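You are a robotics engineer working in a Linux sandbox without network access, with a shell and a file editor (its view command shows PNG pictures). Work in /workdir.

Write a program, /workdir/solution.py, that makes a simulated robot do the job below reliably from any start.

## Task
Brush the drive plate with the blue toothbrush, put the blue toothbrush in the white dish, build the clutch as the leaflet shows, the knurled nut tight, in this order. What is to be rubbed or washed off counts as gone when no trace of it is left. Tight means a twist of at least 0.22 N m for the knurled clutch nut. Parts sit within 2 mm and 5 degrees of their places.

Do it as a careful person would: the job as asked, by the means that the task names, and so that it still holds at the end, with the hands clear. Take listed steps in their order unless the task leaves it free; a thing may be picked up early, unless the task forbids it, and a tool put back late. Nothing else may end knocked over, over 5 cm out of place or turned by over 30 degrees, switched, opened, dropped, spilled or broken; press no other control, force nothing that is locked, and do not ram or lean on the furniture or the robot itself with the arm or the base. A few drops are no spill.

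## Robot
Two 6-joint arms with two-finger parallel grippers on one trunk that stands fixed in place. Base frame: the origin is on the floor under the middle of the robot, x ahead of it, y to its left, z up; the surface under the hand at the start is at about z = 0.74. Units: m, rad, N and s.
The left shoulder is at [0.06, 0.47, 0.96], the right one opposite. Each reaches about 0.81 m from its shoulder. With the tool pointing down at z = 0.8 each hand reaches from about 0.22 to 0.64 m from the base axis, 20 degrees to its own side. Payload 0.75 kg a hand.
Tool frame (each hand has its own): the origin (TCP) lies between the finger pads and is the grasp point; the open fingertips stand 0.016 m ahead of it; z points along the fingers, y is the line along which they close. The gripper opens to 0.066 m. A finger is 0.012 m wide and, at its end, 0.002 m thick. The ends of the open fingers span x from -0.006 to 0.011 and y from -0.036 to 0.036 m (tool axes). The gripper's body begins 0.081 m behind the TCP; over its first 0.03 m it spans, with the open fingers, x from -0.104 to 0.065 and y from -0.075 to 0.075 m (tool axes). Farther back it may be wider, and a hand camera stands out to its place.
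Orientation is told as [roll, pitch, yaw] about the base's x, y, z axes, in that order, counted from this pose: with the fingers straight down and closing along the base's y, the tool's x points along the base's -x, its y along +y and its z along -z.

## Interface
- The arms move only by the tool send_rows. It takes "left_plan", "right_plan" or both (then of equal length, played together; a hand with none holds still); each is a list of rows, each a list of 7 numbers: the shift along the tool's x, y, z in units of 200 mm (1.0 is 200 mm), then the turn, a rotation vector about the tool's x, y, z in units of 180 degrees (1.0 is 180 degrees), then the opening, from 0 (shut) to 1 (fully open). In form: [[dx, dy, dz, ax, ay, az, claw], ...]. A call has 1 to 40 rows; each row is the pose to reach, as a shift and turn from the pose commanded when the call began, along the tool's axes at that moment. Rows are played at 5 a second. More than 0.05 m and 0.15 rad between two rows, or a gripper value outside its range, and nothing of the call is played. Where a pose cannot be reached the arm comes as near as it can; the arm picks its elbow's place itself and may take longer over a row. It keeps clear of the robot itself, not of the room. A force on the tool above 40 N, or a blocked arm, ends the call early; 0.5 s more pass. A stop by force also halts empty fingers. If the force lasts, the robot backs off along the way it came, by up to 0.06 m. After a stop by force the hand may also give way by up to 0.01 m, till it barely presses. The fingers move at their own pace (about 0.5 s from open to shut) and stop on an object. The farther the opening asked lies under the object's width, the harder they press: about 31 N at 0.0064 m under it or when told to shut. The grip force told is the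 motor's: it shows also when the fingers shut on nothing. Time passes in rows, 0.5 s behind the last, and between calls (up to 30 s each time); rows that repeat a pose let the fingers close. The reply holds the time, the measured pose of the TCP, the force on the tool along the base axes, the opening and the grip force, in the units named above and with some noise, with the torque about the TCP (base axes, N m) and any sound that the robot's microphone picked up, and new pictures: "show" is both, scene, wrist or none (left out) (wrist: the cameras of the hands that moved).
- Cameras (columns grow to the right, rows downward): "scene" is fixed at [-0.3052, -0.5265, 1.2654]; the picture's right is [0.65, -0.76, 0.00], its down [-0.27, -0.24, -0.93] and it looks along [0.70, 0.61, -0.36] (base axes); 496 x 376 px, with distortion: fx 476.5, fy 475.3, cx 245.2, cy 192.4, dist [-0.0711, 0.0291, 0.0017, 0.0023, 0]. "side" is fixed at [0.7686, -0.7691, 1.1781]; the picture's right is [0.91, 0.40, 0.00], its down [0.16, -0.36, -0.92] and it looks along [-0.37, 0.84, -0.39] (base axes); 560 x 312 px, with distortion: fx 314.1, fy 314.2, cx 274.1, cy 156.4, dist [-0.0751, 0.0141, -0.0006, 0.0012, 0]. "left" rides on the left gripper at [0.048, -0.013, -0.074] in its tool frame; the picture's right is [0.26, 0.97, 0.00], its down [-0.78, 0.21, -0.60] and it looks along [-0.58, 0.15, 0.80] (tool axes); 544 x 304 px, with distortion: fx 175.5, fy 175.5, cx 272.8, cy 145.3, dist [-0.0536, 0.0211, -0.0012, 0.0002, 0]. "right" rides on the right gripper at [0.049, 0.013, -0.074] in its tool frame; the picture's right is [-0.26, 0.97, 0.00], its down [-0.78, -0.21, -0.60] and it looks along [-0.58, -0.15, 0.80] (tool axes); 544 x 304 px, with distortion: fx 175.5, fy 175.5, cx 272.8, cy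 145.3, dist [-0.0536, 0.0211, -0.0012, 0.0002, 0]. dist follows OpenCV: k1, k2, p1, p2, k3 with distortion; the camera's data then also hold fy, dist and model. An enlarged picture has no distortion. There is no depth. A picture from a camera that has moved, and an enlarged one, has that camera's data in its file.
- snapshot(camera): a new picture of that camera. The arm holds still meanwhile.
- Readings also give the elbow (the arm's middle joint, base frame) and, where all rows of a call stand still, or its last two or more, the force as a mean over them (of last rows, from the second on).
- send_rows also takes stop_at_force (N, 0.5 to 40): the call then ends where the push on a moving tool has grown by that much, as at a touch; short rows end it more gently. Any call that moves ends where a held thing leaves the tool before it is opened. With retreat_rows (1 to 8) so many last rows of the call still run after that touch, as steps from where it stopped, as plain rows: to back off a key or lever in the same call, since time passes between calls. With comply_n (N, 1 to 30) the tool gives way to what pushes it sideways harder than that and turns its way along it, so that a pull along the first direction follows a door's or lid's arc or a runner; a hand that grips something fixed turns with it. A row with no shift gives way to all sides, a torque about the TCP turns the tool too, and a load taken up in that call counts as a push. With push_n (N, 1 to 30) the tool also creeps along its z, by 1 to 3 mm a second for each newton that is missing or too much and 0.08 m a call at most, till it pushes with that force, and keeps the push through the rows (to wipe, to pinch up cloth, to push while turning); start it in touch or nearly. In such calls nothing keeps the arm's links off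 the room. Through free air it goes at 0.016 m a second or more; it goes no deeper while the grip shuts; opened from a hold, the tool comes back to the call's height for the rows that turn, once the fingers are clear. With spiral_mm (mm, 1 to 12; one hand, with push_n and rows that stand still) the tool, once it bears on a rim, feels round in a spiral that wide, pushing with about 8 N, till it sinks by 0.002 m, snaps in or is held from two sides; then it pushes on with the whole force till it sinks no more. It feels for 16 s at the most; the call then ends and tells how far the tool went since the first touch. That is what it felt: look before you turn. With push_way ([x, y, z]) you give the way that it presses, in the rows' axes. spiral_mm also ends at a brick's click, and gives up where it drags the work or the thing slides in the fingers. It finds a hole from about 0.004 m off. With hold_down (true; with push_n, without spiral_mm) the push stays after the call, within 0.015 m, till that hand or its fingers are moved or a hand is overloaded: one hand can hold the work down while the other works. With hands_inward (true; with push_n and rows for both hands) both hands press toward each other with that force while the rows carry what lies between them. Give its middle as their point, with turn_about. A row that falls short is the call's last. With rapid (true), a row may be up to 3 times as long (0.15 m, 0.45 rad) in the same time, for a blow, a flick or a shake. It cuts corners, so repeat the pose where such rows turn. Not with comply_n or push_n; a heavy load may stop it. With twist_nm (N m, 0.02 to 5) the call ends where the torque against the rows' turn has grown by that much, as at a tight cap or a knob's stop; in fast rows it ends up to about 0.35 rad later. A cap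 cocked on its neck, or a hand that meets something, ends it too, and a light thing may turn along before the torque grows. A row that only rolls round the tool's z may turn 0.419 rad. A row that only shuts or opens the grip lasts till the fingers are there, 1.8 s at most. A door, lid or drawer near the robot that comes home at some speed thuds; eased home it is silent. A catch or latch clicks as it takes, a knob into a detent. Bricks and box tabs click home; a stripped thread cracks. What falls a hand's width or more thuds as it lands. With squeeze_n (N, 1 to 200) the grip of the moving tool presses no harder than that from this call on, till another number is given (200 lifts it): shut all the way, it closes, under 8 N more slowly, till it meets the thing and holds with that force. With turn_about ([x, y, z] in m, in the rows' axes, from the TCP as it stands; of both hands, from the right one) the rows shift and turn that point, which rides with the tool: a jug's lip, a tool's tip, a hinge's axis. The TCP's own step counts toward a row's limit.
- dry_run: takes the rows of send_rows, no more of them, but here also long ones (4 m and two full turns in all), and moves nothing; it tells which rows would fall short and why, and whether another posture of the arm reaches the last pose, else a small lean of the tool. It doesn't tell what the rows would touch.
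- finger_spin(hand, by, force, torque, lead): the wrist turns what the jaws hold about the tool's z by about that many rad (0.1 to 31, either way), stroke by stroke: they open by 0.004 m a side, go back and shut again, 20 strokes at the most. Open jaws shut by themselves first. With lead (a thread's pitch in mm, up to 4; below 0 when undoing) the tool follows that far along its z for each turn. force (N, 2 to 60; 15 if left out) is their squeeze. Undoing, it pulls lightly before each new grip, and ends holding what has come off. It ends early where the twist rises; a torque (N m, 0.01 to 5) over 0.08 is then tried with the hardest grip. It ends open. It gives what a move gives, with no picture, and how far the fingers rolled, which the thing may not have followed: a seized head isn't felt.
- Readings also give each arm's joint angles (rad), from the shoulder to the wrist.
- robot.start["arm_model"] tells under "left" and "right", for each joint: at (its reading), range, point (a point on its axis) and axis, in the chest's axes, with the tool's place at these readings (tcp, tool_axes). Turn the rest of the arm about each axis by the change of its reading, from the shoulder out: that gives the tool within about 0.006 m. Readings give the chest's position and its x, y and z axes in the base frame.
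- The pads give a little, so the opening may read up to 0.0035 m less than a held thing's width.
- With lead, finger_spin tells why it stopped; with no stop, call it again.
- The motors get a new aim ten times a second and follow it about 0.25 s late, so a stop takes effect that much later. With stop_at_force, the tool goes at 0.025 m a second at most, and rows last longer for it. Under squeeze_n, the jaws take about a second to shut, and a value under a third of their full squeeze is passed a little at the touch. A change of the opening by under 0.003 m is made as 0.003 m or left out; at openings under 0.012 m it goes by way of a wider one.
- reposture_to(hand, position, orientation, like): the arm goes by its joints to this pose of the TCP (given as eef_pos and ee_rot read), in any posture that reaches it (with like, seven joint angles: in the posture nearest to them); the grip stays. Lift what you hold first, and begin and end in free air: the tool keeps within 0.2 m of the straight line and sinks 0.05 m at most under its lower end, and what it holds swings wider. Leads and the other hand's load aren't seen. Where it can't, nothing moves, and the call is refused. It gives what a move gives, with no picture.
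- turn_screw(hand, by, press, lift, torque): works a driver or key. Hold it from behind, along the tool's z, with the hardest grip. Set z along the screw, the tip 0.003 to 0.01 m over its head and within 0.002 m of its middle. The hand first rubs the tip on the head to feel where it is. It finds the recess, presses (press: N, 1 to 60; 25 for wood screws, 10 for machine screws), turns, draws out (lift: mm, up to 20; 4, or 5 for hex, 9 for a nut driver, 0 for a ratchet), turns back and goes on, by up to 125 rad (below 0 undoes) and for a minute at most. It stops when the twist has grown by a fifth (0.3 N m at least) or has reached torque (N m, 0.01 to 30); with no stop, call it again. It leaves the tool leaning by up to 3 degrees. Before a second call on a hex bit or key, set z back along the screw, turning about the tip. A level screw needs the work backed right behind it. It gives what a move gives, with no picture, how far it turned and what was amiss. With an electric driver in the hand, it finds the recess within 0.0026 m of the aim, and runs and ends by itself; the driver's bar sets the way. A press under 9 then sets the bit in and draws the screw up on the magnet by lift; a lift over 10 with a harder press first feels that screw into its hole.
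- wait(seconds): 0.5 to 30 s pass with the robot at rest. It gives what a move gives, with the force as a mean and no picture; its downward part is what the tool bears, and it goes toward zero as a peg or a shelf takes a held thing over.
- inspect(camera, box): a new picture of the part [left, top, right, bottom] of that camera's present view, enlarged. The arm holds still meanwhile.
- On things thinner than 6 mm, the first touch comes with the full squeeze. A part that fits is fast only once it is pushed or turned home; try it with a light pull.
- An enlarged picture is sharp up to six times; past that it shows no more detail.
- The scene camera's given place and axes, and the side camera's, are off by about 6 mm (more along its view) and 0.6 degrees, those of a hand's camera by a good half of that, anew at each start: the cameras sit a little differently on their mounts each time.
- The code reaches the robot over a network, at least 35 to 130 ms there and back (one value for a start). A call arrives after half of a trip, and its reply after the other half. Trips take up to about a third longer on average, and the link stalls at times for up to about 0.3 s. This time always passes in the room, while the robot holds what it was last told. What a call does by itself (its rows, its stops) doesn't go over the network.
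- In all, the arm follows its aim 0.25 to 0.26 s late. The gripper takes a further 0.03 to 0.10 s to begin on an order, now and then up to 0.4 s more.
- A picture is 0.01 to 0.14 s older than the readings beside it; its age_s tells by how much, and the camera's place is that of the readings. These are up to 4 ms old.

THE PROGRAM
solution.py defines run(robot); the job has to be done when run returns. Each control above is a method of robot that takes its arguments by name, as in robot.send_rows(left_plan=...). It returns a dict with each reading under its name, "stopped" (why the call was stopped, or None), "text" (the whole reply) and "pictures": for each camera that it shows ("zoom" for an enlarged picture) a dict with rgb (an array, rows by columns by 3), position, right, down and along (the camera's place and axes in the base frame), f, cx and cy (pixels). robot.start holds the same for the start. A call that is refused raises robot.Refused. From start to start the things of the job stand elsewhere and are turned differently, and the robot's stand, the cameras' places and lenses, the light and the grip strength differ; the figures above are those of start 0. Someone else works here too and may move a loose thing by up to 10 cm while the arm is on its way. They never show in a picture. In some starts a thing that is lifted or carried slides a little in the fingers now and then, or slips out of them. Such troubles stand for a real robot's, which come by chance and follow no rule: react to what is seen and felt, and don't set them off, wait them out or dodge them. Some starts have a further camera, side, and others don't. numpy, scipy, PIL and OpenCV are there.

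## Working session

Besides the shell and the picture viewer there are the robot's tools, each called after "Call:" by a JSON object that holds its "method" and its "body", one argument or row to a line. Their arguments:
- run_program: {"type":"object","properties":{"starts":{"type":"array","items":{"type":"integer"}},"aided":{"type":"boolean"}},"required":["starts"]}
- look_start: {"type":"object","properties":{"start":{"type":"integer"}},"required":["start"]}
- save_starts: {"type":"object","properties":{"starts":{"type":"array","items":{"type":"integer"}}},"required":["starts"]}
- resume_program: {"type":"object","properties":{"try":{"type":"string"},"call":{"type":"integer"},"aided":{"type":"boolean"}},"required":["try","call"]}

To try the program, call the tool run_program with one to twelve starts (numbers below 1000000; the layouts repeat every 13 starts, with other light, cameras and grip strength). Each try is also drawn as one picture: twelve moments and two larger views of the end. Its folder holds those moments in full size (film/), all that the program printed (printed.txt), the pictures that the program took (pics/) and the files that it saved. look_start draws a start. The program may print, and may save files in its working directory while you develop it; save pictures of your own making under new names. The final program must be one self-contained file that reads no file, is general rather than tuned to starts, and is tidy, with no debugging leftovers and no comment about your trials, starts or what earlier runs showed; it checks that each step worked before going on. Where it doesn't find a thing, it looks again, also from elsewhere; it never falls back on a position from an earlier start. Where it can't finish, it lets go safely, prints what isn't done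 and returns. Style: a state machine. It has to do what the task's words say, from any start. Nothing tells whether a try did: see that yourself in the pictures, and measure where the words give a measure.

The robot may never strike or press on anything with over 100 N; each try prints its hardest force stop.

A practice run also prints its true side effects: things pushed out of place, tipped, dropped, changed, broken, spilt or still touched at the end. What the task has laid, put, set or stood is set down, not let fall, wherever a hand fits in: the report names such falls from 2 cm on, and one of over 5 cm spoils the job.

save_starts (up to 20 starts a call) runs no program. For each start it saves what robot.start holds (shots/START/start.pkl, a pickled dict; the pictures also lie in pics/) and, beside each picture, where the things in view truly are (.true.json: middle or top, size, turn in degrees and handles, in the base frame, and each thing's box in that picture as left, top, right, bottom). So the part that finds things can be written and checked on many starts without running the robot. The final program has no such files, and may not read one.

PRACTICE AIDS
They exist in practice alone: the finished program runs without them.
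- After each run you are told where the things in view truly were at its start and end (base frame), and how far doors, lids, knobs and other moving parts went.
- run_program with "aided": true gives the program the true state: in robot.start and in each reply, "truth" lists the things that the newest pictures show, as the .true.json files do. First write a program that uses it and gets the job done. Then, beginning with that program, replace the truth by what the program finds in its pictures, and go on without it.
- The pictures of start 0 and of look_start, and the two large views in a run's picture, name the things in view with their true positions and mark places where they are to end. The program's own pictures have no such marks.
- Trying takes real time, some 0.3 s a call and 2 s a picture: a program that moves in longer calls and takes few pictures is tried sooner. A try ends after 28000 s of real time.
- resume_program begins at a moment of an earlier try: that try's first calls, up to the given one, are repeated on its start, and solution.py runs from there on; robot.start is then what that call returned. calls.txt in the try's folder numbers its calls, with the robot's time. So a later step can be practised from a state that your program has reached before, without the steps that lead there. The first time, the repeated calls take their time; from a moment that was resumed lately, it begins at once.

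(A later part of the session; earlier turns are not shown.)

```bash
cd /workdir; ls; wc -l src/*.py exp/*.py
```

```text
a1.py
a2.py
a3.py
a4.py
a5.py
base0.py
bundle.py
data.py
devshapes.py
exp
fit1.pkl
fit2.pkl
fit3.pkl
fit4.pkl
fit5.pkl
lay.py
lib.py
mk.py
mock.py
mont.py
o1.py
o2.py
o3.py
ortho.py
out.txt
p1.py
p2.py
p3.py
pics
pred.pkl
q1.py
runs
shots
solution.py
src
start0
t1.py
t2.py
t3.py
t4.py
v
   83 src/a_geom.py
   50 src/b_kin.py
   79 src/c_shape.py
  121 src/d_parts.py
  149 src/e_view.py
   39 src/f_hand.py
  216 src/g_arm.py
  105 src/h_map.py
   15 exp/dev.py
   34 exp/e1.py
   62 exp/e2.py
   36 exp/e3.py
   93 exp/e4.py
   22 exp/e5.py
  184 exp/e6.py
   95 exp/rig.py
 1383 total
```

```bash
cd /workdir; cat src/a_geom.py src/b_kin.py src/c_shape.py src/d_parts.py
```

```text
import cv2
import numpy as np
from scipy.spatial.transform import Rotation

MM = 1e-3
DEG = np.pi / 180
UP = np.array([0.0, 0.0, 1.0])
FINGERS_DOWN = np.diag([-1.0, 1.0, -1.0])


# ----------------------------------------------------------------------------- poses

def rot(vector):
    return cv2.Rodrigues(np.asarray(vector, float))[0]


def rotvec(matrix):
    return Rotation.from_matrix(matrix[:3, :3]).as_rotvec()


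def pose(place=(0, 0, 0), axes=None):
    T = np.eye(4)
    T[:3, 3] = place
    if axes is not None:
        T[:3, :3] = axes
    return T


def flat(x, y, z, yaw=0.0):
    return pose((x, y, z), rot(UP * yaw))


def inv(T):
    return pose(-T[:3, :3].T @ T[:3, 3], T[:3, :3].T)


def move(T, points):
    return np.asarray(points) @ T[:3, :3].T + T[:3, 3]


def shifted(T, shift):
    return pose(T[:3, 3] + shift, T[:3, :3])


def nudge(step):
    """The pose that shifts by step[:3] and turns by step[3:]."""
    return pose(step[:3], rot(step[3:]))


def step_of(T):
    return np.r_[T[:3, 3], rotvec(T)]


def carry(T):
    """The matrix that takes a small step from the frame T to the frame that T is given in."""
    R = T[:3, :3]
    return np.block([[R, np.cross(T[:3, 3], R.T).T], [np.zeros((3, 3)), R]])


def yaw_of(T):
    return np.arctan2(T[1, 0], T[0, 0])


def tilt_of(T):
    return np.arccos(np.clip(abs(T[2, 2]), 0, 1))


def wrap(angle, period=2 * np.pi):
    return (angle + period / 2) % period - period / 2


def unit(v):
    return v / np.maximum(np.linalg.norm(v, axis=-1, keepdims=True), 1e-12)


def polar(radius, angle, z=0.0):
    radius, angle, z = np.broadcast_arrays(radius, angle, z)
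    return np.stack([radius * np.cos(angle), radius * np.sin(angle), z], -1)


def length(v):
    return float(np.linalg.norm(v))


# ----------------------------------------------------------------------------- kinematics

class Chain:
    """The joints of one arm, from the model that the robot gives of itself."""

    JOINTS = [0, 1, 3, 4, 5, 6]

    def __init__(self, model, chest):
        at = np.array(model["at"])[self.JOINTS]
        self.limits = np.array(model["range"])[self.JOINTS]
        self.axes = unit(np.array(model["axis"])[self.JOINTS])
        self.points = np.array(model["point"])[self.JOINTS] + chest
        self.tool = pose(np.array(model["tcp"]) + chest,
                         Rotation.from_matrix(np.array(model["tool_axes"]).T).as_matrix())
        self.tool, self.points, self.axes = self.forward(-at)
        self.shoulder = self.points[1]
        self.upper = self.points[2] - self.shoulder
        self.fore = length(self.points[4] - self.points[2])
        self.hand = length(self.tool[:3, 3] - self.points[4])

    def forward(self, q):
        """The tool's pose, and a point on and the axis of each joint."""
        T, points, axes = np.eye(4), [], []
        for angle, point, axis in zip(q, self.points, self.axes):
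            points.append(move(T, point))
            axes.append(T[:3, :3] @ axis)
            R = rot(axis * angle)
            T = T @ pose(point - R @ point, R)
        return T @ self.tool, np.array(points), np.array(axes)

    def stretch(self, T):
        """The wrist's distance from the shoulder."""
        return length(T[:3, 3] - self.hand * T[:3, 2] - self.shoulder)

    def inverse(self, T):
        """The joint angles for a pose, with the elbow up and the wrist bent down."""
        w = T[:3, 3] - self.hand * T[:3, 2] - self.shoulder
        a, b, d = length(self.upper), self.fore, length(w)
        bend = np.arccos(np.clip((d * d - a * a - b * b) / (2 * a * b), -1, 1))
        lean = np.arctan2(self.upper[0], self.upper[2])
        aim = np.arctan2(np.hypot(w[0], w[1]), w[2])
        swing = np.arctan2(w[1], w[0])
        pitch = aim - np.arctan2(b * np.sin(bend), a + b * np.cos(bend)) - lean
        forearm = rot(UP * swing) @ rot([0, pitch + bend + lean, 0])
        M = forearm.T @ T[:3, :3] @ self.tool[:3, :3].T
        q = np.array([swing, pitch, bend + lean, np.arctan2(M[1, 2], M[0, 2]),
                      np.arccos(np.clip(M[2, 2], -1, 1)), np.arctan2(M[2, 1], -M[2, 0])])
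        return q * np.sign(self.axes[np.arange(6), [2, 1, 1, 2, 1, 2]])


# ----------------------------------------------------------------------------- shapes

class Shape:
    """The edges and the solid bulk of a part. It is built in mm and used in m."""

    def __init__(self, period=0.0):
        self.period = period            # turn after which it looks the same; 0 if round
        self.rows = np.zeros((0, 11))   # point, tangent, side it is seen from, weight, plain side
        self.walls = []                 # radius, bottom, top: outlines that follow the eye
        self.solids = []                # bore, radius, bottom, top

    def add(self, points, tangents, side=(0, 0, 0), weight=1.0, plain=0):
        points = np.asarray(points, float) * MM
        columns = [np.broadcast_to(c, points.shape) for c in (points, tangents, side)]
        columns.append(np.tile([weight, plain], (len(points), 1)))
        self.rows = np.r_[self.rows, np.hstack(columns)]

    def ring(self, radius, z, count, side=0, centre=(0, 0, 0), gaps=None, weight=1.0, plain=0):
        """A circle. side: +1 if seen only from outside, -1 if only from across its middle.
        gaps: (number, first angle, width) of the stretches left out.
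        plain: +1 if the picture is plain just outside of it, -1 if just inside."""
        angle = (np.arange(count) + 0.5) * 2 * np.pi / count
        if gaps:
            angle = angle[np.abs(wrap(angle - gaps[1], 2 * np.pi / gaps[0])) * radius > gaps[2] / 2]
        self.add(polar(radius, angle, z) + centre, polar(1, angle + np.pi / 2),
                 side * polar(1, angle), weight, plain)

    def line(self, start, end, count, side=(0, 0, 0), turns=(0.0,), weight=1.0, plain=0):
        start, end = np.array(start, float), np.array(end, float)
        points = start + np.outer((np.arange(count) + 0.5) / count, end - start)
        for turn in turns:
            R = rot(UP * turn)
            self.add(points @ R.T, R @ unit(end - start), R @ np.array(side, float), weight, plain)

    def body(self, bore, radius, bottom, top, wall=0):
        self.solids.append(np.array([bore, radius, bottom, top]) * MM)
        if wall:
            self.walls.append((radius * MM, bottom * MM, top * MM, wall))

    def edges(self, eye):
        """The edges' points, tangents, weights (0 where hidden from the eye) and plain sides."""
        rows = [self.rows]
        for radius, bottom, top, count in self.walls:
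            across = np.arccos(min(1.0, radius / max(length(eye[:2]), 1e-6)))
            steep = across < 0.3
            for sign in (-1, 1):
                z = bottom + (top - bottom) * (np.arange(count) + 0.5) / count
                wall = np.zeros((count, 11))
                wall[:, :3] = polar(radius, np.arctan2(eye[1], eye[0]) + sign * across, z)
                wall[:, 5], wall[:, 9] = 1.0, 0.0 if steep else 1.0
                rows.append(wall)
        rows = np.vstack(rows)
        points = rows[:, :3]
        shown = (np.sum((eye - points) * rows[:, 6:9], 1) >= 0) & ~self.hides(points, eye)
        return points, rows[:, 3:6], rows[:, 9] * shown, rows[:, 10]

    def hides(self, points, eye, grown=-0.25 * MM):
        """Whether the bulk stands between each point and the eye."""
        ray = eye - points
        ray[:, 2] = np.where(np.abs(ray[:, 2]) < 1e-9, 1e-9, ray[:, 2])
        nearest = -np.sum(points[:, :2] * ray[:, :2], 1) / (np.sum(ray[:, :2] ** 2, 1) + 1e-12)
        hidden = np.zeros(len(points), bool)

        def radius_at(t):
            return np.linalg.norm(points[:, :2] + t[:, None] * ray[:, :2], axis=1)

        for bore, radius, bottom, top in self.solids:
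            a = (bottom - grown - points[:, 2]) / ray[:, 2]
            b = (top + grown - points[:, 2]) / ray[:, 2]
            enter, leave = np.maximum(np.minimum(a, b), 0), np.minimum(np.maximum(a, b), 1)
            hidden |= ((enter < leave) & (radius_at(np.clip(nearest, enter, leave)) < radius + grown)
                       & (np.maximum(radius_at(enter), radius_at(leave)) > bore - grown))
        return hidden


def spokes(count, first=0.0):
    return first + np.arange(count) * 2 * np.pi / count


# ----------------------------------------------------------------------------- the parts

TABLE = 0.74
REST = 14 * MM                  # height of the wooden rests under the discs
KEY = -np.pi / 2                # where the jig's key points


HOLES = polar(38.04, spokes(7, -4.0 * DEG)) * MM        # the spring holes, from the keyway on


def jig_shape():
    s, sides, notches = Shape(2 * np.pi), spokes(4), spokes(6, KEY)
    s.line((69.15, -65, 10.2), (69.15, 65, 10.2), 24, (-1, 0, 0), sides)
    s.line((69.15, -65, 0), (69.15, 65, 0), 24, (1, 0, 0), sides)
    for side in sides:
        s.ring(5.25, 14.9, 12, -1, polar(83.35, side + np.pi / 4))
    s.ring(51.3, 45.8, 120, -1)
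    s.ring(51.3, 40.2, 120, 1)
    s.ring(29.55, 54.65, 90, -1, gaps=(6, KEY, 9.2))
    s.ring(29.55, 45.8, 90, 1, gaps=(6, KEY, 9.2))
    s.line((25.4, -3, 54.65), (25.4, 3, 54.65), 3, (-1, 0, 0), notches)
    for sign in (1, -1):
        s.line((25.9, 4.1 * sign, 53.65), (28.9, 4.1 * sign, 53.65), 2, (0, sign, 0), notches)
        s.line((29.25, 4.1 * sign, 46.8), (29.25, 4.1 * sign, 52.6), 3, (1, 0, 0), notches)
        s.line((1.6 * sign, -10, 55.6), (1.6 * sign, -10, 66), 4)
    s.ring(7.85, 54.65, 20, 1)
    s.ring(4.95, 102.5, 20)
    s.body(0, 23.2, 10, 40.2)
    s.body(0, 51.3, 40.2, 45.8)
    s.body(0, 29.1, 45.8, 54.65)
    s.body(0, 7.85, 54.65, 88.5, 10)
    s.body(0, 5.85, 88.5, 102.5, 4)
    return s


def friction_shape():
    s, tabs = Shape(np.pi / 4), spokes(8)
    s.ring(49.45, 3.45, 128)
    s.ring(30.8, 3.45, 96)
    s.line((54.45, -5, 2.6), (54.45, 5, 2.6), 4, (-1, 0, 0), tabs)
    for sign in (1, -1):
        s.line((50.5, 5.95 * sign, 2.6), (54, 5.95 * sign, 2.6), 2, (0, -sign, 0), tabs)
    s.body(30.8, 49.45, 0, 3.45)
    return s


def steel_shape():
    s, teeth = Shape(np.pi / 3), spokes(6)
    s.ring(50, 2.05, 128)
    s.ring(50, 0.5, 128, 1)
    s.ring(30.35, 2.05, 96, gaps=(6, 0, 8.2))
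    s.ring(30.35, 0.5, 96, -1, gaps=(6, 0, 8.2))
    s.line((26.65, -2.6, 2.05), (26.65, 2.6, 2.05), 3, turns=teeth)
    for sign in (1, -1):
        s.line((27.1, 3.1 * sign, 2.05), (29.6, 3.1 * sign, 2.05), 2, (0, -sign, 0), teeth)
    s.body(30.35, 50, 0.5, 2.05)
    return s


def plate_shape():
    s, tabs = Shape(2 * np.pi), spokes(8, 16.3 * DEG)
    s.ring(56.85, 6.15, 128, gaps=(8, tabs[0], 17), plain=1)
    s.line((61.2, -5.9, 6.95), (61.2, 5.9, 6.95), 4, (-1, 0, 0), tabs)
    s.line((55.2, -5.9, 6.95), (55.2, 5.9, 6.95), 4, turns=tabs, plain=1)
    for sign in (1, -1):
        s.line((56.2, 6.9 * sign, 6.95), (60.7, 6.9 * sign, 6.95), 3, (0, -sign, 0), tabs)
    for hole in HOLES:
        s.ring(6.2, 6.15, 20, 0, hole / MM, plain=-1)
    s.ring(2.45, 6.15, 12, 0, polar(49.8, 176.3 * DEG), plain=-1)
    s.ring(9.8, 34.25, 30, gaps=(1, 0, 7), plain=-1)
    s.body(9.8, 13.5, 6.15, 34.25)
    s.body(9.8, 56.85, 3, 6.15)
    return s


def cover_shape():
    s = Shape()
    s.ring(46.55, 3.0, 128, -1)
    s.ring(46.55, 0.85, 128, 1)
    s.ring(20.6, 12.8, 64)
    s.ring(20.6, 3.0, 64, 1)
    s.ring(14.2, 12.8, 48)
    s.body(14.2, 46.55, 0.85, 3.0)
    s.body(14.2, 20.6, 3.0, 12.8, 3)
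    return s


def nut_shape():
    s = Shape()
    s.ring(17.5, 14.5, 80, weight=0.5)
    s.ring(17.5, 0.5, 80, 1, weight=0.5)
    s.ring(6.2, 14.5, 40)
    s.body(6.2, 17.5, 0.5, 14.5, 6)
    return s


def spring_shape():
    s = Shape()
    s.ring(5.72, 22.1, 40, -1)
    s.ring(5.72, 0.5, 40, 1)
    s.ring(3.85, 22.1, 30)
    s.body(3.85, 5.76, 0.5, 22.1, 12)
    return s


class Kind:
    """A sort of part: its shape, and the upright cylinder that holds it."""

    def __init__(self, name, shape, radius, height):
        self.name, self.shape, self.radius, self.height = name, shape, radius * MM, height * MM


JIG = Kind("jig", jig_shape(), 99, 104)
FRICTION = Kind("friction disc", friction_shape(), 55, 4)
STEEL = Kind("steel disc", steel_shape(), 50, 2)
PLATE = Kind("drive plate", plate_shape(), 62, 34)
COVER = Kind("spring cover", cover_shape(), 47, 13)
NUT = Kind("knurled nut", nut_shape(), 18, 14)
SPRING = Kind("spring", spring_shape(), 6, 22)
```

```bash
cd /workdir; cat src/e_view.py src/f_hand.py src/g_arm.py src/h_map.py
```

```text
# ----------------------------------------------------------------------------- pictures

class View:
    """An enlarged (pinhole) picture. Poses of things are given in its camera's frame."""

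    def __init__(self, picture):
        self.rgb = picture["rgb"]
        self.f, self.centre = picture["f"], np.array([picture["cx"], picture["cy"]])
        axes = np.column_stack([picture["right"], picture["down"], picture["along"]])
        self.told = pose(picture["position"], Rotation.from_matrix(axes).as_matrix())
        self.size = np.array(self.rgb.shape[1::-1])
        self.smooth = cv2.GaussianBlur(np.sqrt(self.rgb.astype(np.float32) + 4) * 8, (0, 0), 0.7)
        self.free = np.ones(self.rgb.shape[:2], np.uint8)
        self._slopes = {}

    def pixels(self, points):
        return self.centre + self.f * points[..., :2] / np.maximum(points[..., 2:], 1e-4)

    def rays(self, pixels):
        pixels = np.asarray(pixels, float)
        return np.concatenate([(pixels - self.centre) / self.f, np.ones_like(pixels[..., :1])], -1)

    def open_at(self, pixels, border=3):
        inside = np.all((pixels > border) & (pixels < self.size - 1 - border), -1)
        index = np.clip(np.round(pixels), 0, self.size - 1).astype(int)
        return inside & (self.free[index[..., 1], index[..., 0]] > 0)

    def sample(self, pixels, image=None):
        pixels = pixels.astype(np.float32)
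        return cv2.remap(self.smooth if image is None else image, pixels[..., 0], pixels[..., 1],
                         cv2.INTER_LINEAR, borderMode=cv2.BORDER_REPLICATE)

    def outline(self, shape, T, others=()):
        """The visible edge points of a shape: points, pixels, normals, weights, plain sides."""
        points, tangents, weight, plain = shape.edges(inv(T)[:3, 3])
        points, tangents = move(T, points), tangents @ T[:3, :3].T
        pixels = self.pixels(points)
        along = self.pixels(points + 1e-4 * tangents) - pixels
        seen = np.linalg.norm(along, axis=1) * points[:, 2] / (self.f * 1e-4)
        weight = weight * self.open_at(pixels) * np.minimum(1, 1.5 * seen) * (points[:, 2] > 0.02)
        for other, place in others:
            back = inv(place)
            weight = weight * ~other.hides(move(back, points), back[:3, 3], 0.4 * MM)
        return points, pixels, unit(along)[:, ::-1] * [-1, 1], weight, plain

    def edges_across(self, pixels, normals, plain, reach):
        """Offsets along the normals at which the picture has an edge, and their strengths."""
        offsets = np.arange(-reach - 6.5, reach + 6.6, 0.5)
        tangents = normals[:, ::-1] * [1, -1]
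        line = pixels[:, None] + offsets[:, None] * normals[:, None]
        profile = sum(self.sample(line + side * tangents[:, None]) for side in (-2, -1, 0, 1, 2)) / 5
        slope = np.linalg.norm(profile[:, 3:] - profile[:, :-3], axis=2) / 1.5
        before, here, after = slope[:, 10:-12], slope[:, 11:-11], slope[:, 12:-10]
        peak = (here > before) & (here >= after)
        fine = 0.25 * (before - after) / np.minimum(before - 2 * here + after, -1e-6)
        mean = cv2.blur(slope, (7, 1))
        beside = np.where(plain[:, None] > 0, mean[:, 19:-3], mean[:, 3:-19]) * np.abs(plain[:, None])
        return (offsets[12:-13] + 0.25 + np.clip(fine, -0.3, 0.3),
                peak * here ** 2 / (here ** 2 + EDGE_SLOPE ** 2 + (5 * beside) ** 2))

    def slopes(self, blur):
        """For each of eight directions, how strongly an edge runs across it near each pixel."""
        if blur not in self._slopes:
            image = cv2.GaussianBlur(self.smooth, (0, 0), 0.7)
            gx, gy = (cv2.Sobel(image, cv2.CV_32F, *d) / 8 for d in ((1, 0), (0, 1)))
            total = np.sum(gx * gx + gy * gy, 2)
            maps = []
            for angle in np.arange(8) * np.pi / 8:
                across = np.sum((gx * np.cos(angle) + gy * np.sin(angle)) ** 2, 2)
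                strength = (2 * across - total).clip(0) / (total + EDGE_SLOPE ** 2)
                strength = np.where(self.free > 0, strength, 0.15).astype(np.float32)
                maps.append(cv2.GaussianBlur(strength, (0, 0), blur)
                            - 0.6 * cv2.GaussianBlur(strength, (0, 0), 4 * blur + 4))
            self._slopes[blur] = np.array(maps)
        return self._slopes[blur]

    def match(self, shape, T, reach, others=(), blur=1.0):
        """The best score of the shape's outline within reach pixels, and the pose there."""
        _, pixels, normals, weight, _ = self.outline(shape, T, others)
        use = weight > 0
        if use.sum() < 6:
            return -1.0, T
        reach = int(reach)
        maps = np.pad(self.slopes(blur), ((0, 0), (reach, reach), (reach, reach)))
        bins = np.round(np.arctan2(normals[:, 1], normals[:, 0]) * 8 / np.pi).astype(int) % 8
        score = np.zeros((2 * reach + 1, 2 * reach + 1), np.float32)
        for (u, v), k, w in zip(np.round(pixels[use]).astype(int), bins[use], weight[use]):
            score += w * maps[k, v:v + 2 * reach + 1, u:u + 2 * reach + 1]
        v, u = np.unravel_index(np.argmax(score), score.shape)
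        middle = np.average(pixels[use], 0, weight[use])
        old, new = unit(self.rays(middle)), unit(self.rays(middle + [u - reach, v - reach]))
        return float(score[v, u] / weight.sum()), pose(axes=rot(np.cross(old, new))) @ T


EDGE_SLOPE = 3.0


class Fit:
    """A fitted pose, with the share of the outline found and the information it carries."""

    def __init__(self, T, share, count, information):
        self.T, self.share, self.count, self.information = T, share, count, information


def refine(shape, T, sights, spread, reach=6.0, anchor=None):
    """Fit the pose T of a shape to its edges in one or more pictures.

    sights: (view, pose of T's frame in that camera, [(hiding shape, pose in T's frame)]).
    spread: how far the pose may lie from the anchor, along and about the shape's own axes.
    """
    anchor = T if anchor is None else anchor
    prior = np.diag(1 / np.square(spread)) if np.ndim(spread) == 1 else np.linalg.inv(spread)
    widths = [w for w in (reach / 2, reach / 3) if w > 1.6] + [1.6, 1.0, 0.7]
    share = count = 0.0
    information = np.zeros((6, 6))
    for width in widths:
        found = []
        for view, frame, others in sights:
            placed = frame @ T
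            points, pixels, normals, weight, plain = view.outline(
                shape, placed, [(s, frame @ P) for s, P in others])
            use = weight > 0
            if not use.any():
                continue
            points, normals = points[use], normals[use]
            push = np.c_[normals, -np.sum(normals * points[:, :2], 1) / points[:, 2]]
            push = (push * view.f / points[:, 2:]) @ placed[:3, :3]
            jacobian = np.c_[push, np.cross(move(inv(placed), points), push)]
            found.append((jacobian, weight[use],
                          *view.edges_across(pixels[use], normals, plain[use], np.ceil(2.5 * width))))
        if not found:
            return Fit(T, 0.0, 0.0, information)
        jacobian, weight, offsets, strength = (np.concatenate(part) for part in zip(*found))
        step, away = np.zeros(6), step_of(inv(anchor) @ T)
        for _ in range(6):
            miss = offsets - (jacobian @ step)[:, None]
            belief = strength * np.exp(-0.5 * (miss / width) ** 2)
            total = belief.sum(1)
            trust = weight * total / (total + 0.15) / (2 * width) ** 2
            target = np.sum(belief * offsets, 1) / (total + 1e-9)
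            information = jacobian.T @ (jacobian * trust[:, None])
            step = np.linalg.solve(information + prior, jacobian.T @ (trust * target) - prior @ away)
        T = T @ nudge(step)
        near = np.max(strength * (np.abs(miss) < 1.0), 1) > 0.3
        count = float(weight @ near)
        share = count / weight.sum()
    return Fit(T, share, count, information)


# ----------------------------------------------------------------------------- the hand

OPENING = 66 * MM
TIP = np.array([3.2, 0.0, 16.0]) * MM       # middle of the fingertips' ends, in the tool frame


def finger_corners(width, side):
    """Corners of a finger's front part: four at the tip, then four farther back."""
    corners = np.array([[-1.8, -0.1, 16], [8.2, -0.1, 16], [8.2, 1.57, 16], [-1.8, 1.57, 16],
                        [-14.8, 3.5, -21.5], [15.7, 3.5, -21.5], [15.7, 18.7, -21.5],
                        [-14.8, 18.7, -21.5]]) * MM
    return (corners + [0, width / 2, 0]) * [1, side, 1]


def finger_shape(width, mount):
    """The outline of both fingers as their camera sees it."""
    shape = Shape(2 * np.pi)
    for side in (1, -1):
        corners = finger_corners(width, side)
        seen = move(inv(mount), corners)
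        hull = cv2.convexHull((seen[:, :2] / seen[:, 2:]).astype(np.float32), returnPoints=False)
        for a, b in zip(hull.ravel(), np.roll(hull.ravel(), -1)):
            if min(a, b) < 4:
                shape.line(corners[a] / MM, corners[b] / MM, 8 if max(a, b) < 4 else 24, plain=0)
    return shape


def mask_fingers(view, width, mount, margin=1.0 * MM):
    """Strike the fingers out of a picture from their camera."""
    for side in (1, -1):
        corners = finger_corners(width, side)
        back = corners[4:] + 0.9 * (corners[4:] - corners[:4]) + [0, side * 8 * MM, 0]
        seen = move(inv(mount), np.r_[corners, back])
        hull = cv2.convexHull(np.round(view.pixels(seen).clip(-2e4, 2e4)).astype(np.int32))
        cv2.fillConvexPoly(view.free, hull, 0)
    size = 2 * int(margin * view.f / 0.1 + 1.5) + 1
    view.free = cv2.erode(view.free, cv2.getStructuringElement(cv2.MORPH_ELLIPSE, (size, size)))


# ----------------------------------------------------------------------------- the arms

class Arm:
    """One arm: its readings, the errors found in them, and its moves.

    Poses are true ones. `errors` holds the joints' offsets (6), the base's shift and
    tilt (5) and the camera's place on its mount (6).
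    """

    ERROR_SPREAD = np.r_[np.array([1.2, 1, 1, 4, 1.5, 4]) * DEG, np.array([3, 3, 4]) * MM,
                         np.full(2, 0.3 * DEG), np.full(3, 3 * MM), np.full(3, 0.4 * DEG)]
    PLAY = np.array([0.09, 0.72, 0.36, 0.08, 0.15, 0.1]) * DEG    # lag of each joint by friction
    SAG = np.array([0, -0.5, 0.05, 0, -0.18, 0]) * DEG            # and by the arm's weight
    STRETCH = 0.594

    def __init__(self, robot, name):
        self.robot, self.name = robot, name
        start = robot.start
        self.chain = Chain(start["arm_model"][name], np.array(start["chest position"]).round(2))
        self.lens = start["pictures"][name]
        self.read(start)
        self.told_mount = inv(self.told) @ View(self.lens).told
        self.errors = np.zeros(len(self.ERROR_SPREAD))
        self.claw = min(1.0, self.width / OPENING + 0.01)
        self.lag = np.c_[self.SAG, self.PLAY]           # per joint: steady part, part by direction
        self.lag_doubt = np.array([np.diag([0.5 * DEG, 0.25 * p]) ** 2 for p in self.PLAY])
        self.side = np.zeros(6)                         # which way each joint last went
        self.aim, self.goal = self.told, self.q

    def read(self, reply):
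        axes = Rotation.from_euler("xyz", reply[self.name + "_ee_rot"]).as_matrix() @ FINGERS_DOWN
        self.told = pose(reply[self.name + "_eef_pos"], axes)
        self.q = self.chain.inverse(self.told)
        self.width = reply[self.name + "_width"]
        self.force = np.array(reply[self.name + "_wrist_force"])
        self.torque = np.array(reply[self.name + "_torque"])
        self.reply = reply

    # -- the calibrated model

    @property
    def base(self):
        foot = self.chain.shoulder
        return pose(foot) @ nudge(np.r_[self.errors[6:11], 0]) @ pose(-foot)

    @property
    def mount(self):
        return self.told_mount @ nudge(self.errors[11:])

    def tool_at(self, q):
        return self.base @ self.chain.forward(q + self.errors[:6])[0]

    @property
    def tool(self):
        return self.tool_at(self.q)

    def joints_for(self, T):
        return self.chain.inverse(inv(self.base) @ T) - self.errors[:6]

    def camera_at(self, q):
        """The camera's pose, and its twist about the origin per joint angle and per error."""
        T, points, axes = self.chain.forward(q + self.errors[:6])
        camera = self.base @ T @ self.mount
        by_joint = np.c_[np.cross(points, axes), axes].T
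        by_base = carry(pose(self.chain.shoulder))[:, :5]
        return camera, by_joint, np.c_[by_joint, by_base, carry(camera)]

    def reaches(self, T, stretch=STRETCH):
        told = inv(self.base) @ T
        if not 0.17 < self.chain.stretch(told) < stretch:
            return False
        q = self.chain.inverse(told) - self.errors[:6]
        return bool(np.all((q > self.chain.limits[:, 0] + 0.05) & (q < self.chain.limits[:, 1] - 0.05))
                    and q[4] > 0.25 and abs(q[3]) < 1.3)

    # -- moves

    def send(self, route, claws=None, learn=False, **options):
        """Play joint angles as rows, each led by the lag that its joints will have."""
        claws = np.broadcast_to(self.claw if claws is None else claws, len(route))
        rows, begin = [], self.goal
        for index, (q, claw) in enumerate(zip(route, claws)):
            self.side = np.clip(self.side + (q - self.goal) / (0.06 * DEG), -1, 1)
            self.goal, self.claw = q, float(np.clip(claw, 0, 1))
            aim = self.chain.forward(q + self.lag[:, 0] + self.lag[:, 1] * self.side)[0]
            step = step_of(inv(self.aim) @ aim)
            rows.append([*(step[:3] / 0.2).tolist(), *(step[3:] / np.pi).tolist(), self.claw])
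            if len(rows) == 40 or length(step[3:]) > 2.6 or index == len(route) - 1:
                self.read(self.robot.send_rows(**{self.name + "_plan": rows}, **options))
                self.aim, rows = aim, []
                if self.reply["stopped"]:
                    self.resume()
                    return False
        if learn:
            self.learn(length(self.goal - begin))
        return True

    def resume(self):
        """Take up from the readings after the robot has moved the arm by itself."""
        self.side, self.goal, self.aim = np.zeros(6), self.q, self.told
        self.lag_doubt[:, 0, 0] += (0.3 * self.PLAY) ** 2

    def learn(self, travel):
        """Correct the joints' lags by how far they came to rest from their goal."""
        for j, miss in enumerate(self.goal - self.q):
            doubt, h = self.lag_doubt[j], np.array([1.0, self.side[j]])
            doubt[0, 0] += (0.1 * DEG) ** 2 * (0.5 + 10 * travel)
            gain = doubt @ h / (h @ doubt @ h + (0.13 * DEG) ** 2)
            self.lag[j] += gain * np.clip(miss, -2 * DEG, 2 * DEG)
            doubt -= np.outer(gain, h @ doubt)
        self.lag[:, 1] = np.clip(self.lag[:, 1], 0.3 * self.PLAY, 2 * self.PLAY)

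    def line(self, T, step=20 * MM, start=None):
        """Joint angles along a straight line of the tool."""
        start = self.tool_at(self.goal) if start is None else start
        shift, turn = T[:3, 3] - start[:3, 3], rotvec(T @ inv(start))
        count = int(np.ceil(max(length(shift) / step, length(turn) / (4 * step), 1)))
        return [self.joints_for(pose(start[:3, 3] + shift * t, rot(turn * t) @ start[:3, :3]))
                for t in np.arange(1, count + 1) / count]

    def sweep(self, q, start=None):
        """Joint angles along a straight line of the joints."""
        start = self.goal if start is None else start
        count = int(np.ceil(max(np.abs(q - start) @ [0.75, 0.75, 0.5, 0.2, 0.2, 0] / 0.035,
                                np.abs(q - start).sum() / 0.12, 1)))
        return list(start + np.outer(np.arange(1, count + 1) / count, q - start))

    def slide(self, T, step=20 * MM, hold=1, **options):
        route = self.line(T, step)
        return self.send(route + route[-1:] * hold, **options)

    def landing(self, T, point):
        """Were the shoulder alone to sink a point of the hand to its height in the pose T:
        the shoulder's turn, the height that it sinks, and by what it would miss its place."""
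        told, points, axes = self.chain.forward(self.q + self.errors[:6])
        way = np.cross(axes[1], move(told, point) - points[1])
        miss = move(T, point) - move(self.tool, point)
        turn = miss[2] / way[2]
        return turn, -miss[2], miss - way * turn

    def hover(self, T, point, above, within=0.4 * MM, side=1):
        """Stop this far above a pose, so that the shoulder alone can sink the rest of the way.
        The joints stick, so each is brought there from one side, in ever smaller steps."""
        outward = unit(np.r_[(T[:3, 3] - self.chain.shoulder)[:2], 0])
        ways = np.array([outward, side * np.cross(UP, outward)])
        for attempt in range(3):
            start = shifted(T, UP * (above + 2 * MM) - outward * (2.5 * MM - 0.4 * above) - ways[1] * 1.5 * MM)
            route = self.line(shifted(start, (UP - outward - ways[1]) * 1.5 * MM), 8 * MM)
            if not self.send(route + [self.joints_for(start)] * 2, learn=True):
                return False
            for _ in range(7):
                _, height, miss = self.landing(T, point)
                short = np.r_[ways @ miss, height - above]
                if short[:2].max() < within and short[2] < 1.5 * MM:
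                    break
                step = np.where(short > 0.6 * within, np.maximum(0.7 * short, 0.3 * MM), 0)
                goal = shifted(self.tool_at(self.goal), step[:2] @ ways - UP * step[2])
                if not self.send([self.joints_for(goal)] * 2):
                    return False
            if length(miss) < within * (2 + attempt) and height > 0:
                return True
        return False

    def sink(self, T, point, beyond=0.0, rows=2):
        """Go down by the shoulder alone to the height of a pose, or to aim beyond it."""
        change = np.eye(6)[1] * self.landing(shifted(T, -UP * beyond), point)[0]
        route = [self.goal + change * t for t in np.arange(1, rows + 1) / rows]
        return self.send(route + route[-1:])

    def ease(self):
        """Take the strain off the shoulder, which would else creep on or keep pressing."""
        self.side[1] = 0.0
        self.goal = self.goal.copy()
        self.goal[1] = self.q[1]

    def raised(self, T, height):
        """The joint angles nearest to this pose with the fingertips at this height or above."""
        lift = max(0.0, height - move(T, TIP)[2])
        inward = unit(np.r_[(self.chain.shoulder - T[:3, 3])[:2], 0])
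        for pull in np.arange(0, 0.2, 0.005):
            high = shifted(T, UP * lift + inward * pull)
            if self.chain.stretch(high) < self.STRETCH + 5 * MM:
                break
        return high

    def travel(self, T, height):
        """Go up, across with the fingertips at this height, and down to a pose."""
        here = self.tool_at(self.goal)
        start, end = self.raised(here, height), self.raised(T, height)
        route = self.line(start)
        route += self.sweep(self.joints_for(end), route[-1])
        route += self.line(T, start=end)
        return self.send(route + route[-1:], learn=True)

    def grip(self, width, rows=4, **options):
        return self.send([self.goal] * rows, width / OPENING, **options)

    # -- pictures

    def look(self, points=None, margin=0.1, zoom=6.0):
        """A picture from the hand's camera, enlarged round points given in the camera's frame."""
        size = np.array(self.lens["rgb"].shape[1::-1], float)
        low, span = np.zeros(2), size
        if points is not None:
            xy = points[:, :2] / np.maximum(points[:, 2:], 0.02)
            square = np.minimum(np.sum(xy ** 2, 1, keepdims=True), 3)
            xy *= 1 + self.lens["dist"][0] * square + self.lens["dist"][1] * square ** 2
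            pixels = np.clip(xy * self.lens["f"] + [self.lens["cx"], self.lens["cy"]], 0, size)
            span = size * np.clip(np.max(np.ptp(pixels, axis=0) / size) * (1 + margin), 1 / zoom, 1)
            low = np.clip((pixels.min(0) + pixels.max(0) - span) / 2, 0, size - span)
        box = [int(v) for v in np.round(np.r_[low, low + span])]
        view = View(self.robot.inspect(camera=self.name, box=box)["pictures"]["zoom"])
        view.arm, view.q = self, self.chain.inverse(view.told @ inv(self.told_mount))
        return view


# ----------------------------------------------------------------------------- self-calibration

class Spot:
    """Where a part lies flat and at rest: x, y and yaw are found, z is known."""

    def __init__(self, T):
        self.place, self.z = np.array([T[0, 3], T[1, 3], yaw_of(T)]), T[2, 3]

    @property
    def T(self):
        return flat(self.place[0], self.place[1], self.z, self.place[2])


class Calibration:
    """Finds the arms' errors and the parts' places together, from all that was seen."""

    JOINT_NOISE = np.array([0.03, 0.03, 0.04, 0.1, 0.1, 0.1]) * DEG

    def __init__(self, arms):
        self.arms, self.spots, self.sightings = list(arms), [], []
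        self.count = len(Arm.ERROR_SPREAD)
        self.weight = {arm: np.diag(Arm.ERROR_SPREAD ** -2) for arm in self.arms}
        self.mean = {arm: np.zeros(self.count) for arm in self.arms}
        self.solve()

    def columns(self, owner):
        if owner in self.arms:
            return self.arms.index(owner) * self.count + np.arange(self.count)
        return len(self.arms) * self.count + 3 * self.spots.index(owner) + np.arange(3)

    def add_mount(self, arm, fit):
        """Take in a fit of the fingers, which gives the tool's pose in the camera."""
        back = carry(inv(fit.T))
        information = back.T @ fit.information @ back
        information = loosened(information, np.diag(np.r_[np.full(3, 0.1 * MM), np.full(3, 0.1 * DEG)] ** 2))
        weight = self.weight[arm][11:, 11:]
        measured = step_of(inv(arm.told_mount) @ inv(fit.T))
        self.mean[arm][11:] = np.linalg.solve(weight + information,
                                              weight @ self.mean[arm][11:] + information @ measured)
        weight += information
        self.solve()

    def noise(self, by_joint, camera, T):
        """The scatter of a part's pose, in its own frame, that no calibration takes away."""
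        by_joint = carry(inv(T)) @ by_joint * self.JOINT_NOISE
        depth = np.r_[(inv(T) @ camera)[:3, 3] * 0.003, 0, 0, 0]
        return (by_joint @ by_joint.T + np.outer(depth, depth)
                + np.diag(np.r_[np.full(3, 0.15 * MM), np.full(3, 0.1 * DEG)] ** 2))

    def doubt(self, view, T, spot=None):
        """The covariance, in its own frame, of a part's pose as foretold for a picture."""
        camera, by_joint, by_error = view.arm.camera_at(view.q)
        jacobian, columns = -carry(inv(T)) @ by_error, self.columns(view.arm)
        if spot in self.spots:
            jacobian, columns = np.c_[jacobian, self.by_place(T)], np.r_[columns, self.columns(spot)]
        return (jacobian @ self.covariance[np.ix_(columns, columns)] @ jacobian.T
                + self.noise(by_joint, camera, T))

    @staticmethod
    def by_place(T):
        jacobian = np.zeros((6, 3))
        jacobian[:3, :2], jacobian[5, 2] = T[:2, :3].T, 1.0
        return jacobian

    def add(self, view, spot, fit):
        if spot not in self.spots:
            self.spots.append(spot)
        camera, by_joint, _ = view.arm.camera_at(view.q)
        information = loosened(fit.information, self.noise(by_joint, camera, spot.T))
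        self.sightings.append((view.arm, view.q, spot, fit.T, information))

    def solve(self, rounds=3):
        size = len(self.arms) * self.count + 3 * len(self.spots)
        for _ in range(rounds):
            normal, pull = np.eye(size) * 25.0, np.zeros(size)
            for arm in self.arms:
                own = self.columns(arm)
                normal[np.ix_(own, own)] += self.weight[arm]
                pull[own] += self.weight[arm] @ (self.mean[arm] - arm.errors)
            self.misses = []
            for arm, q, spot, seen, information in self.sightings:
                camera, _, by_error = arm.camera_at(q)
                T = spot.T
                miss = step_of(inv(camera @ seen) @ T)
                self.misses.append(miss)
                jacobian = np.c_[-carry(inv(T)) @ by_error, self.by_place(T)]
                weighted = jacobian.T @ information / np.sqrt(1 + miss @ information @ miss / 16)
                own = np.r_[self.columns(arm), self.columns(spot)]
                normal[np.ix_(own, own)] += weighted @ jacobian
                pull[own] -= weighted @ miss
            self.covariance = np.linalg.inv(normal)
            step = self.covariance @ pull
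            for arm in self.arms:
                arm.errors += step[self.columns(arm)]
            for spot in self.spots:
                spot.place += step[self.columns(spot)]
            if np.abs(step).max() < 3e-4:
                break


def loosened(information, noise):
    """The information that is left when noise with this covariance is added."""
    return information @ np.linalg.inv(np.eye(6) + noise @ information)
```

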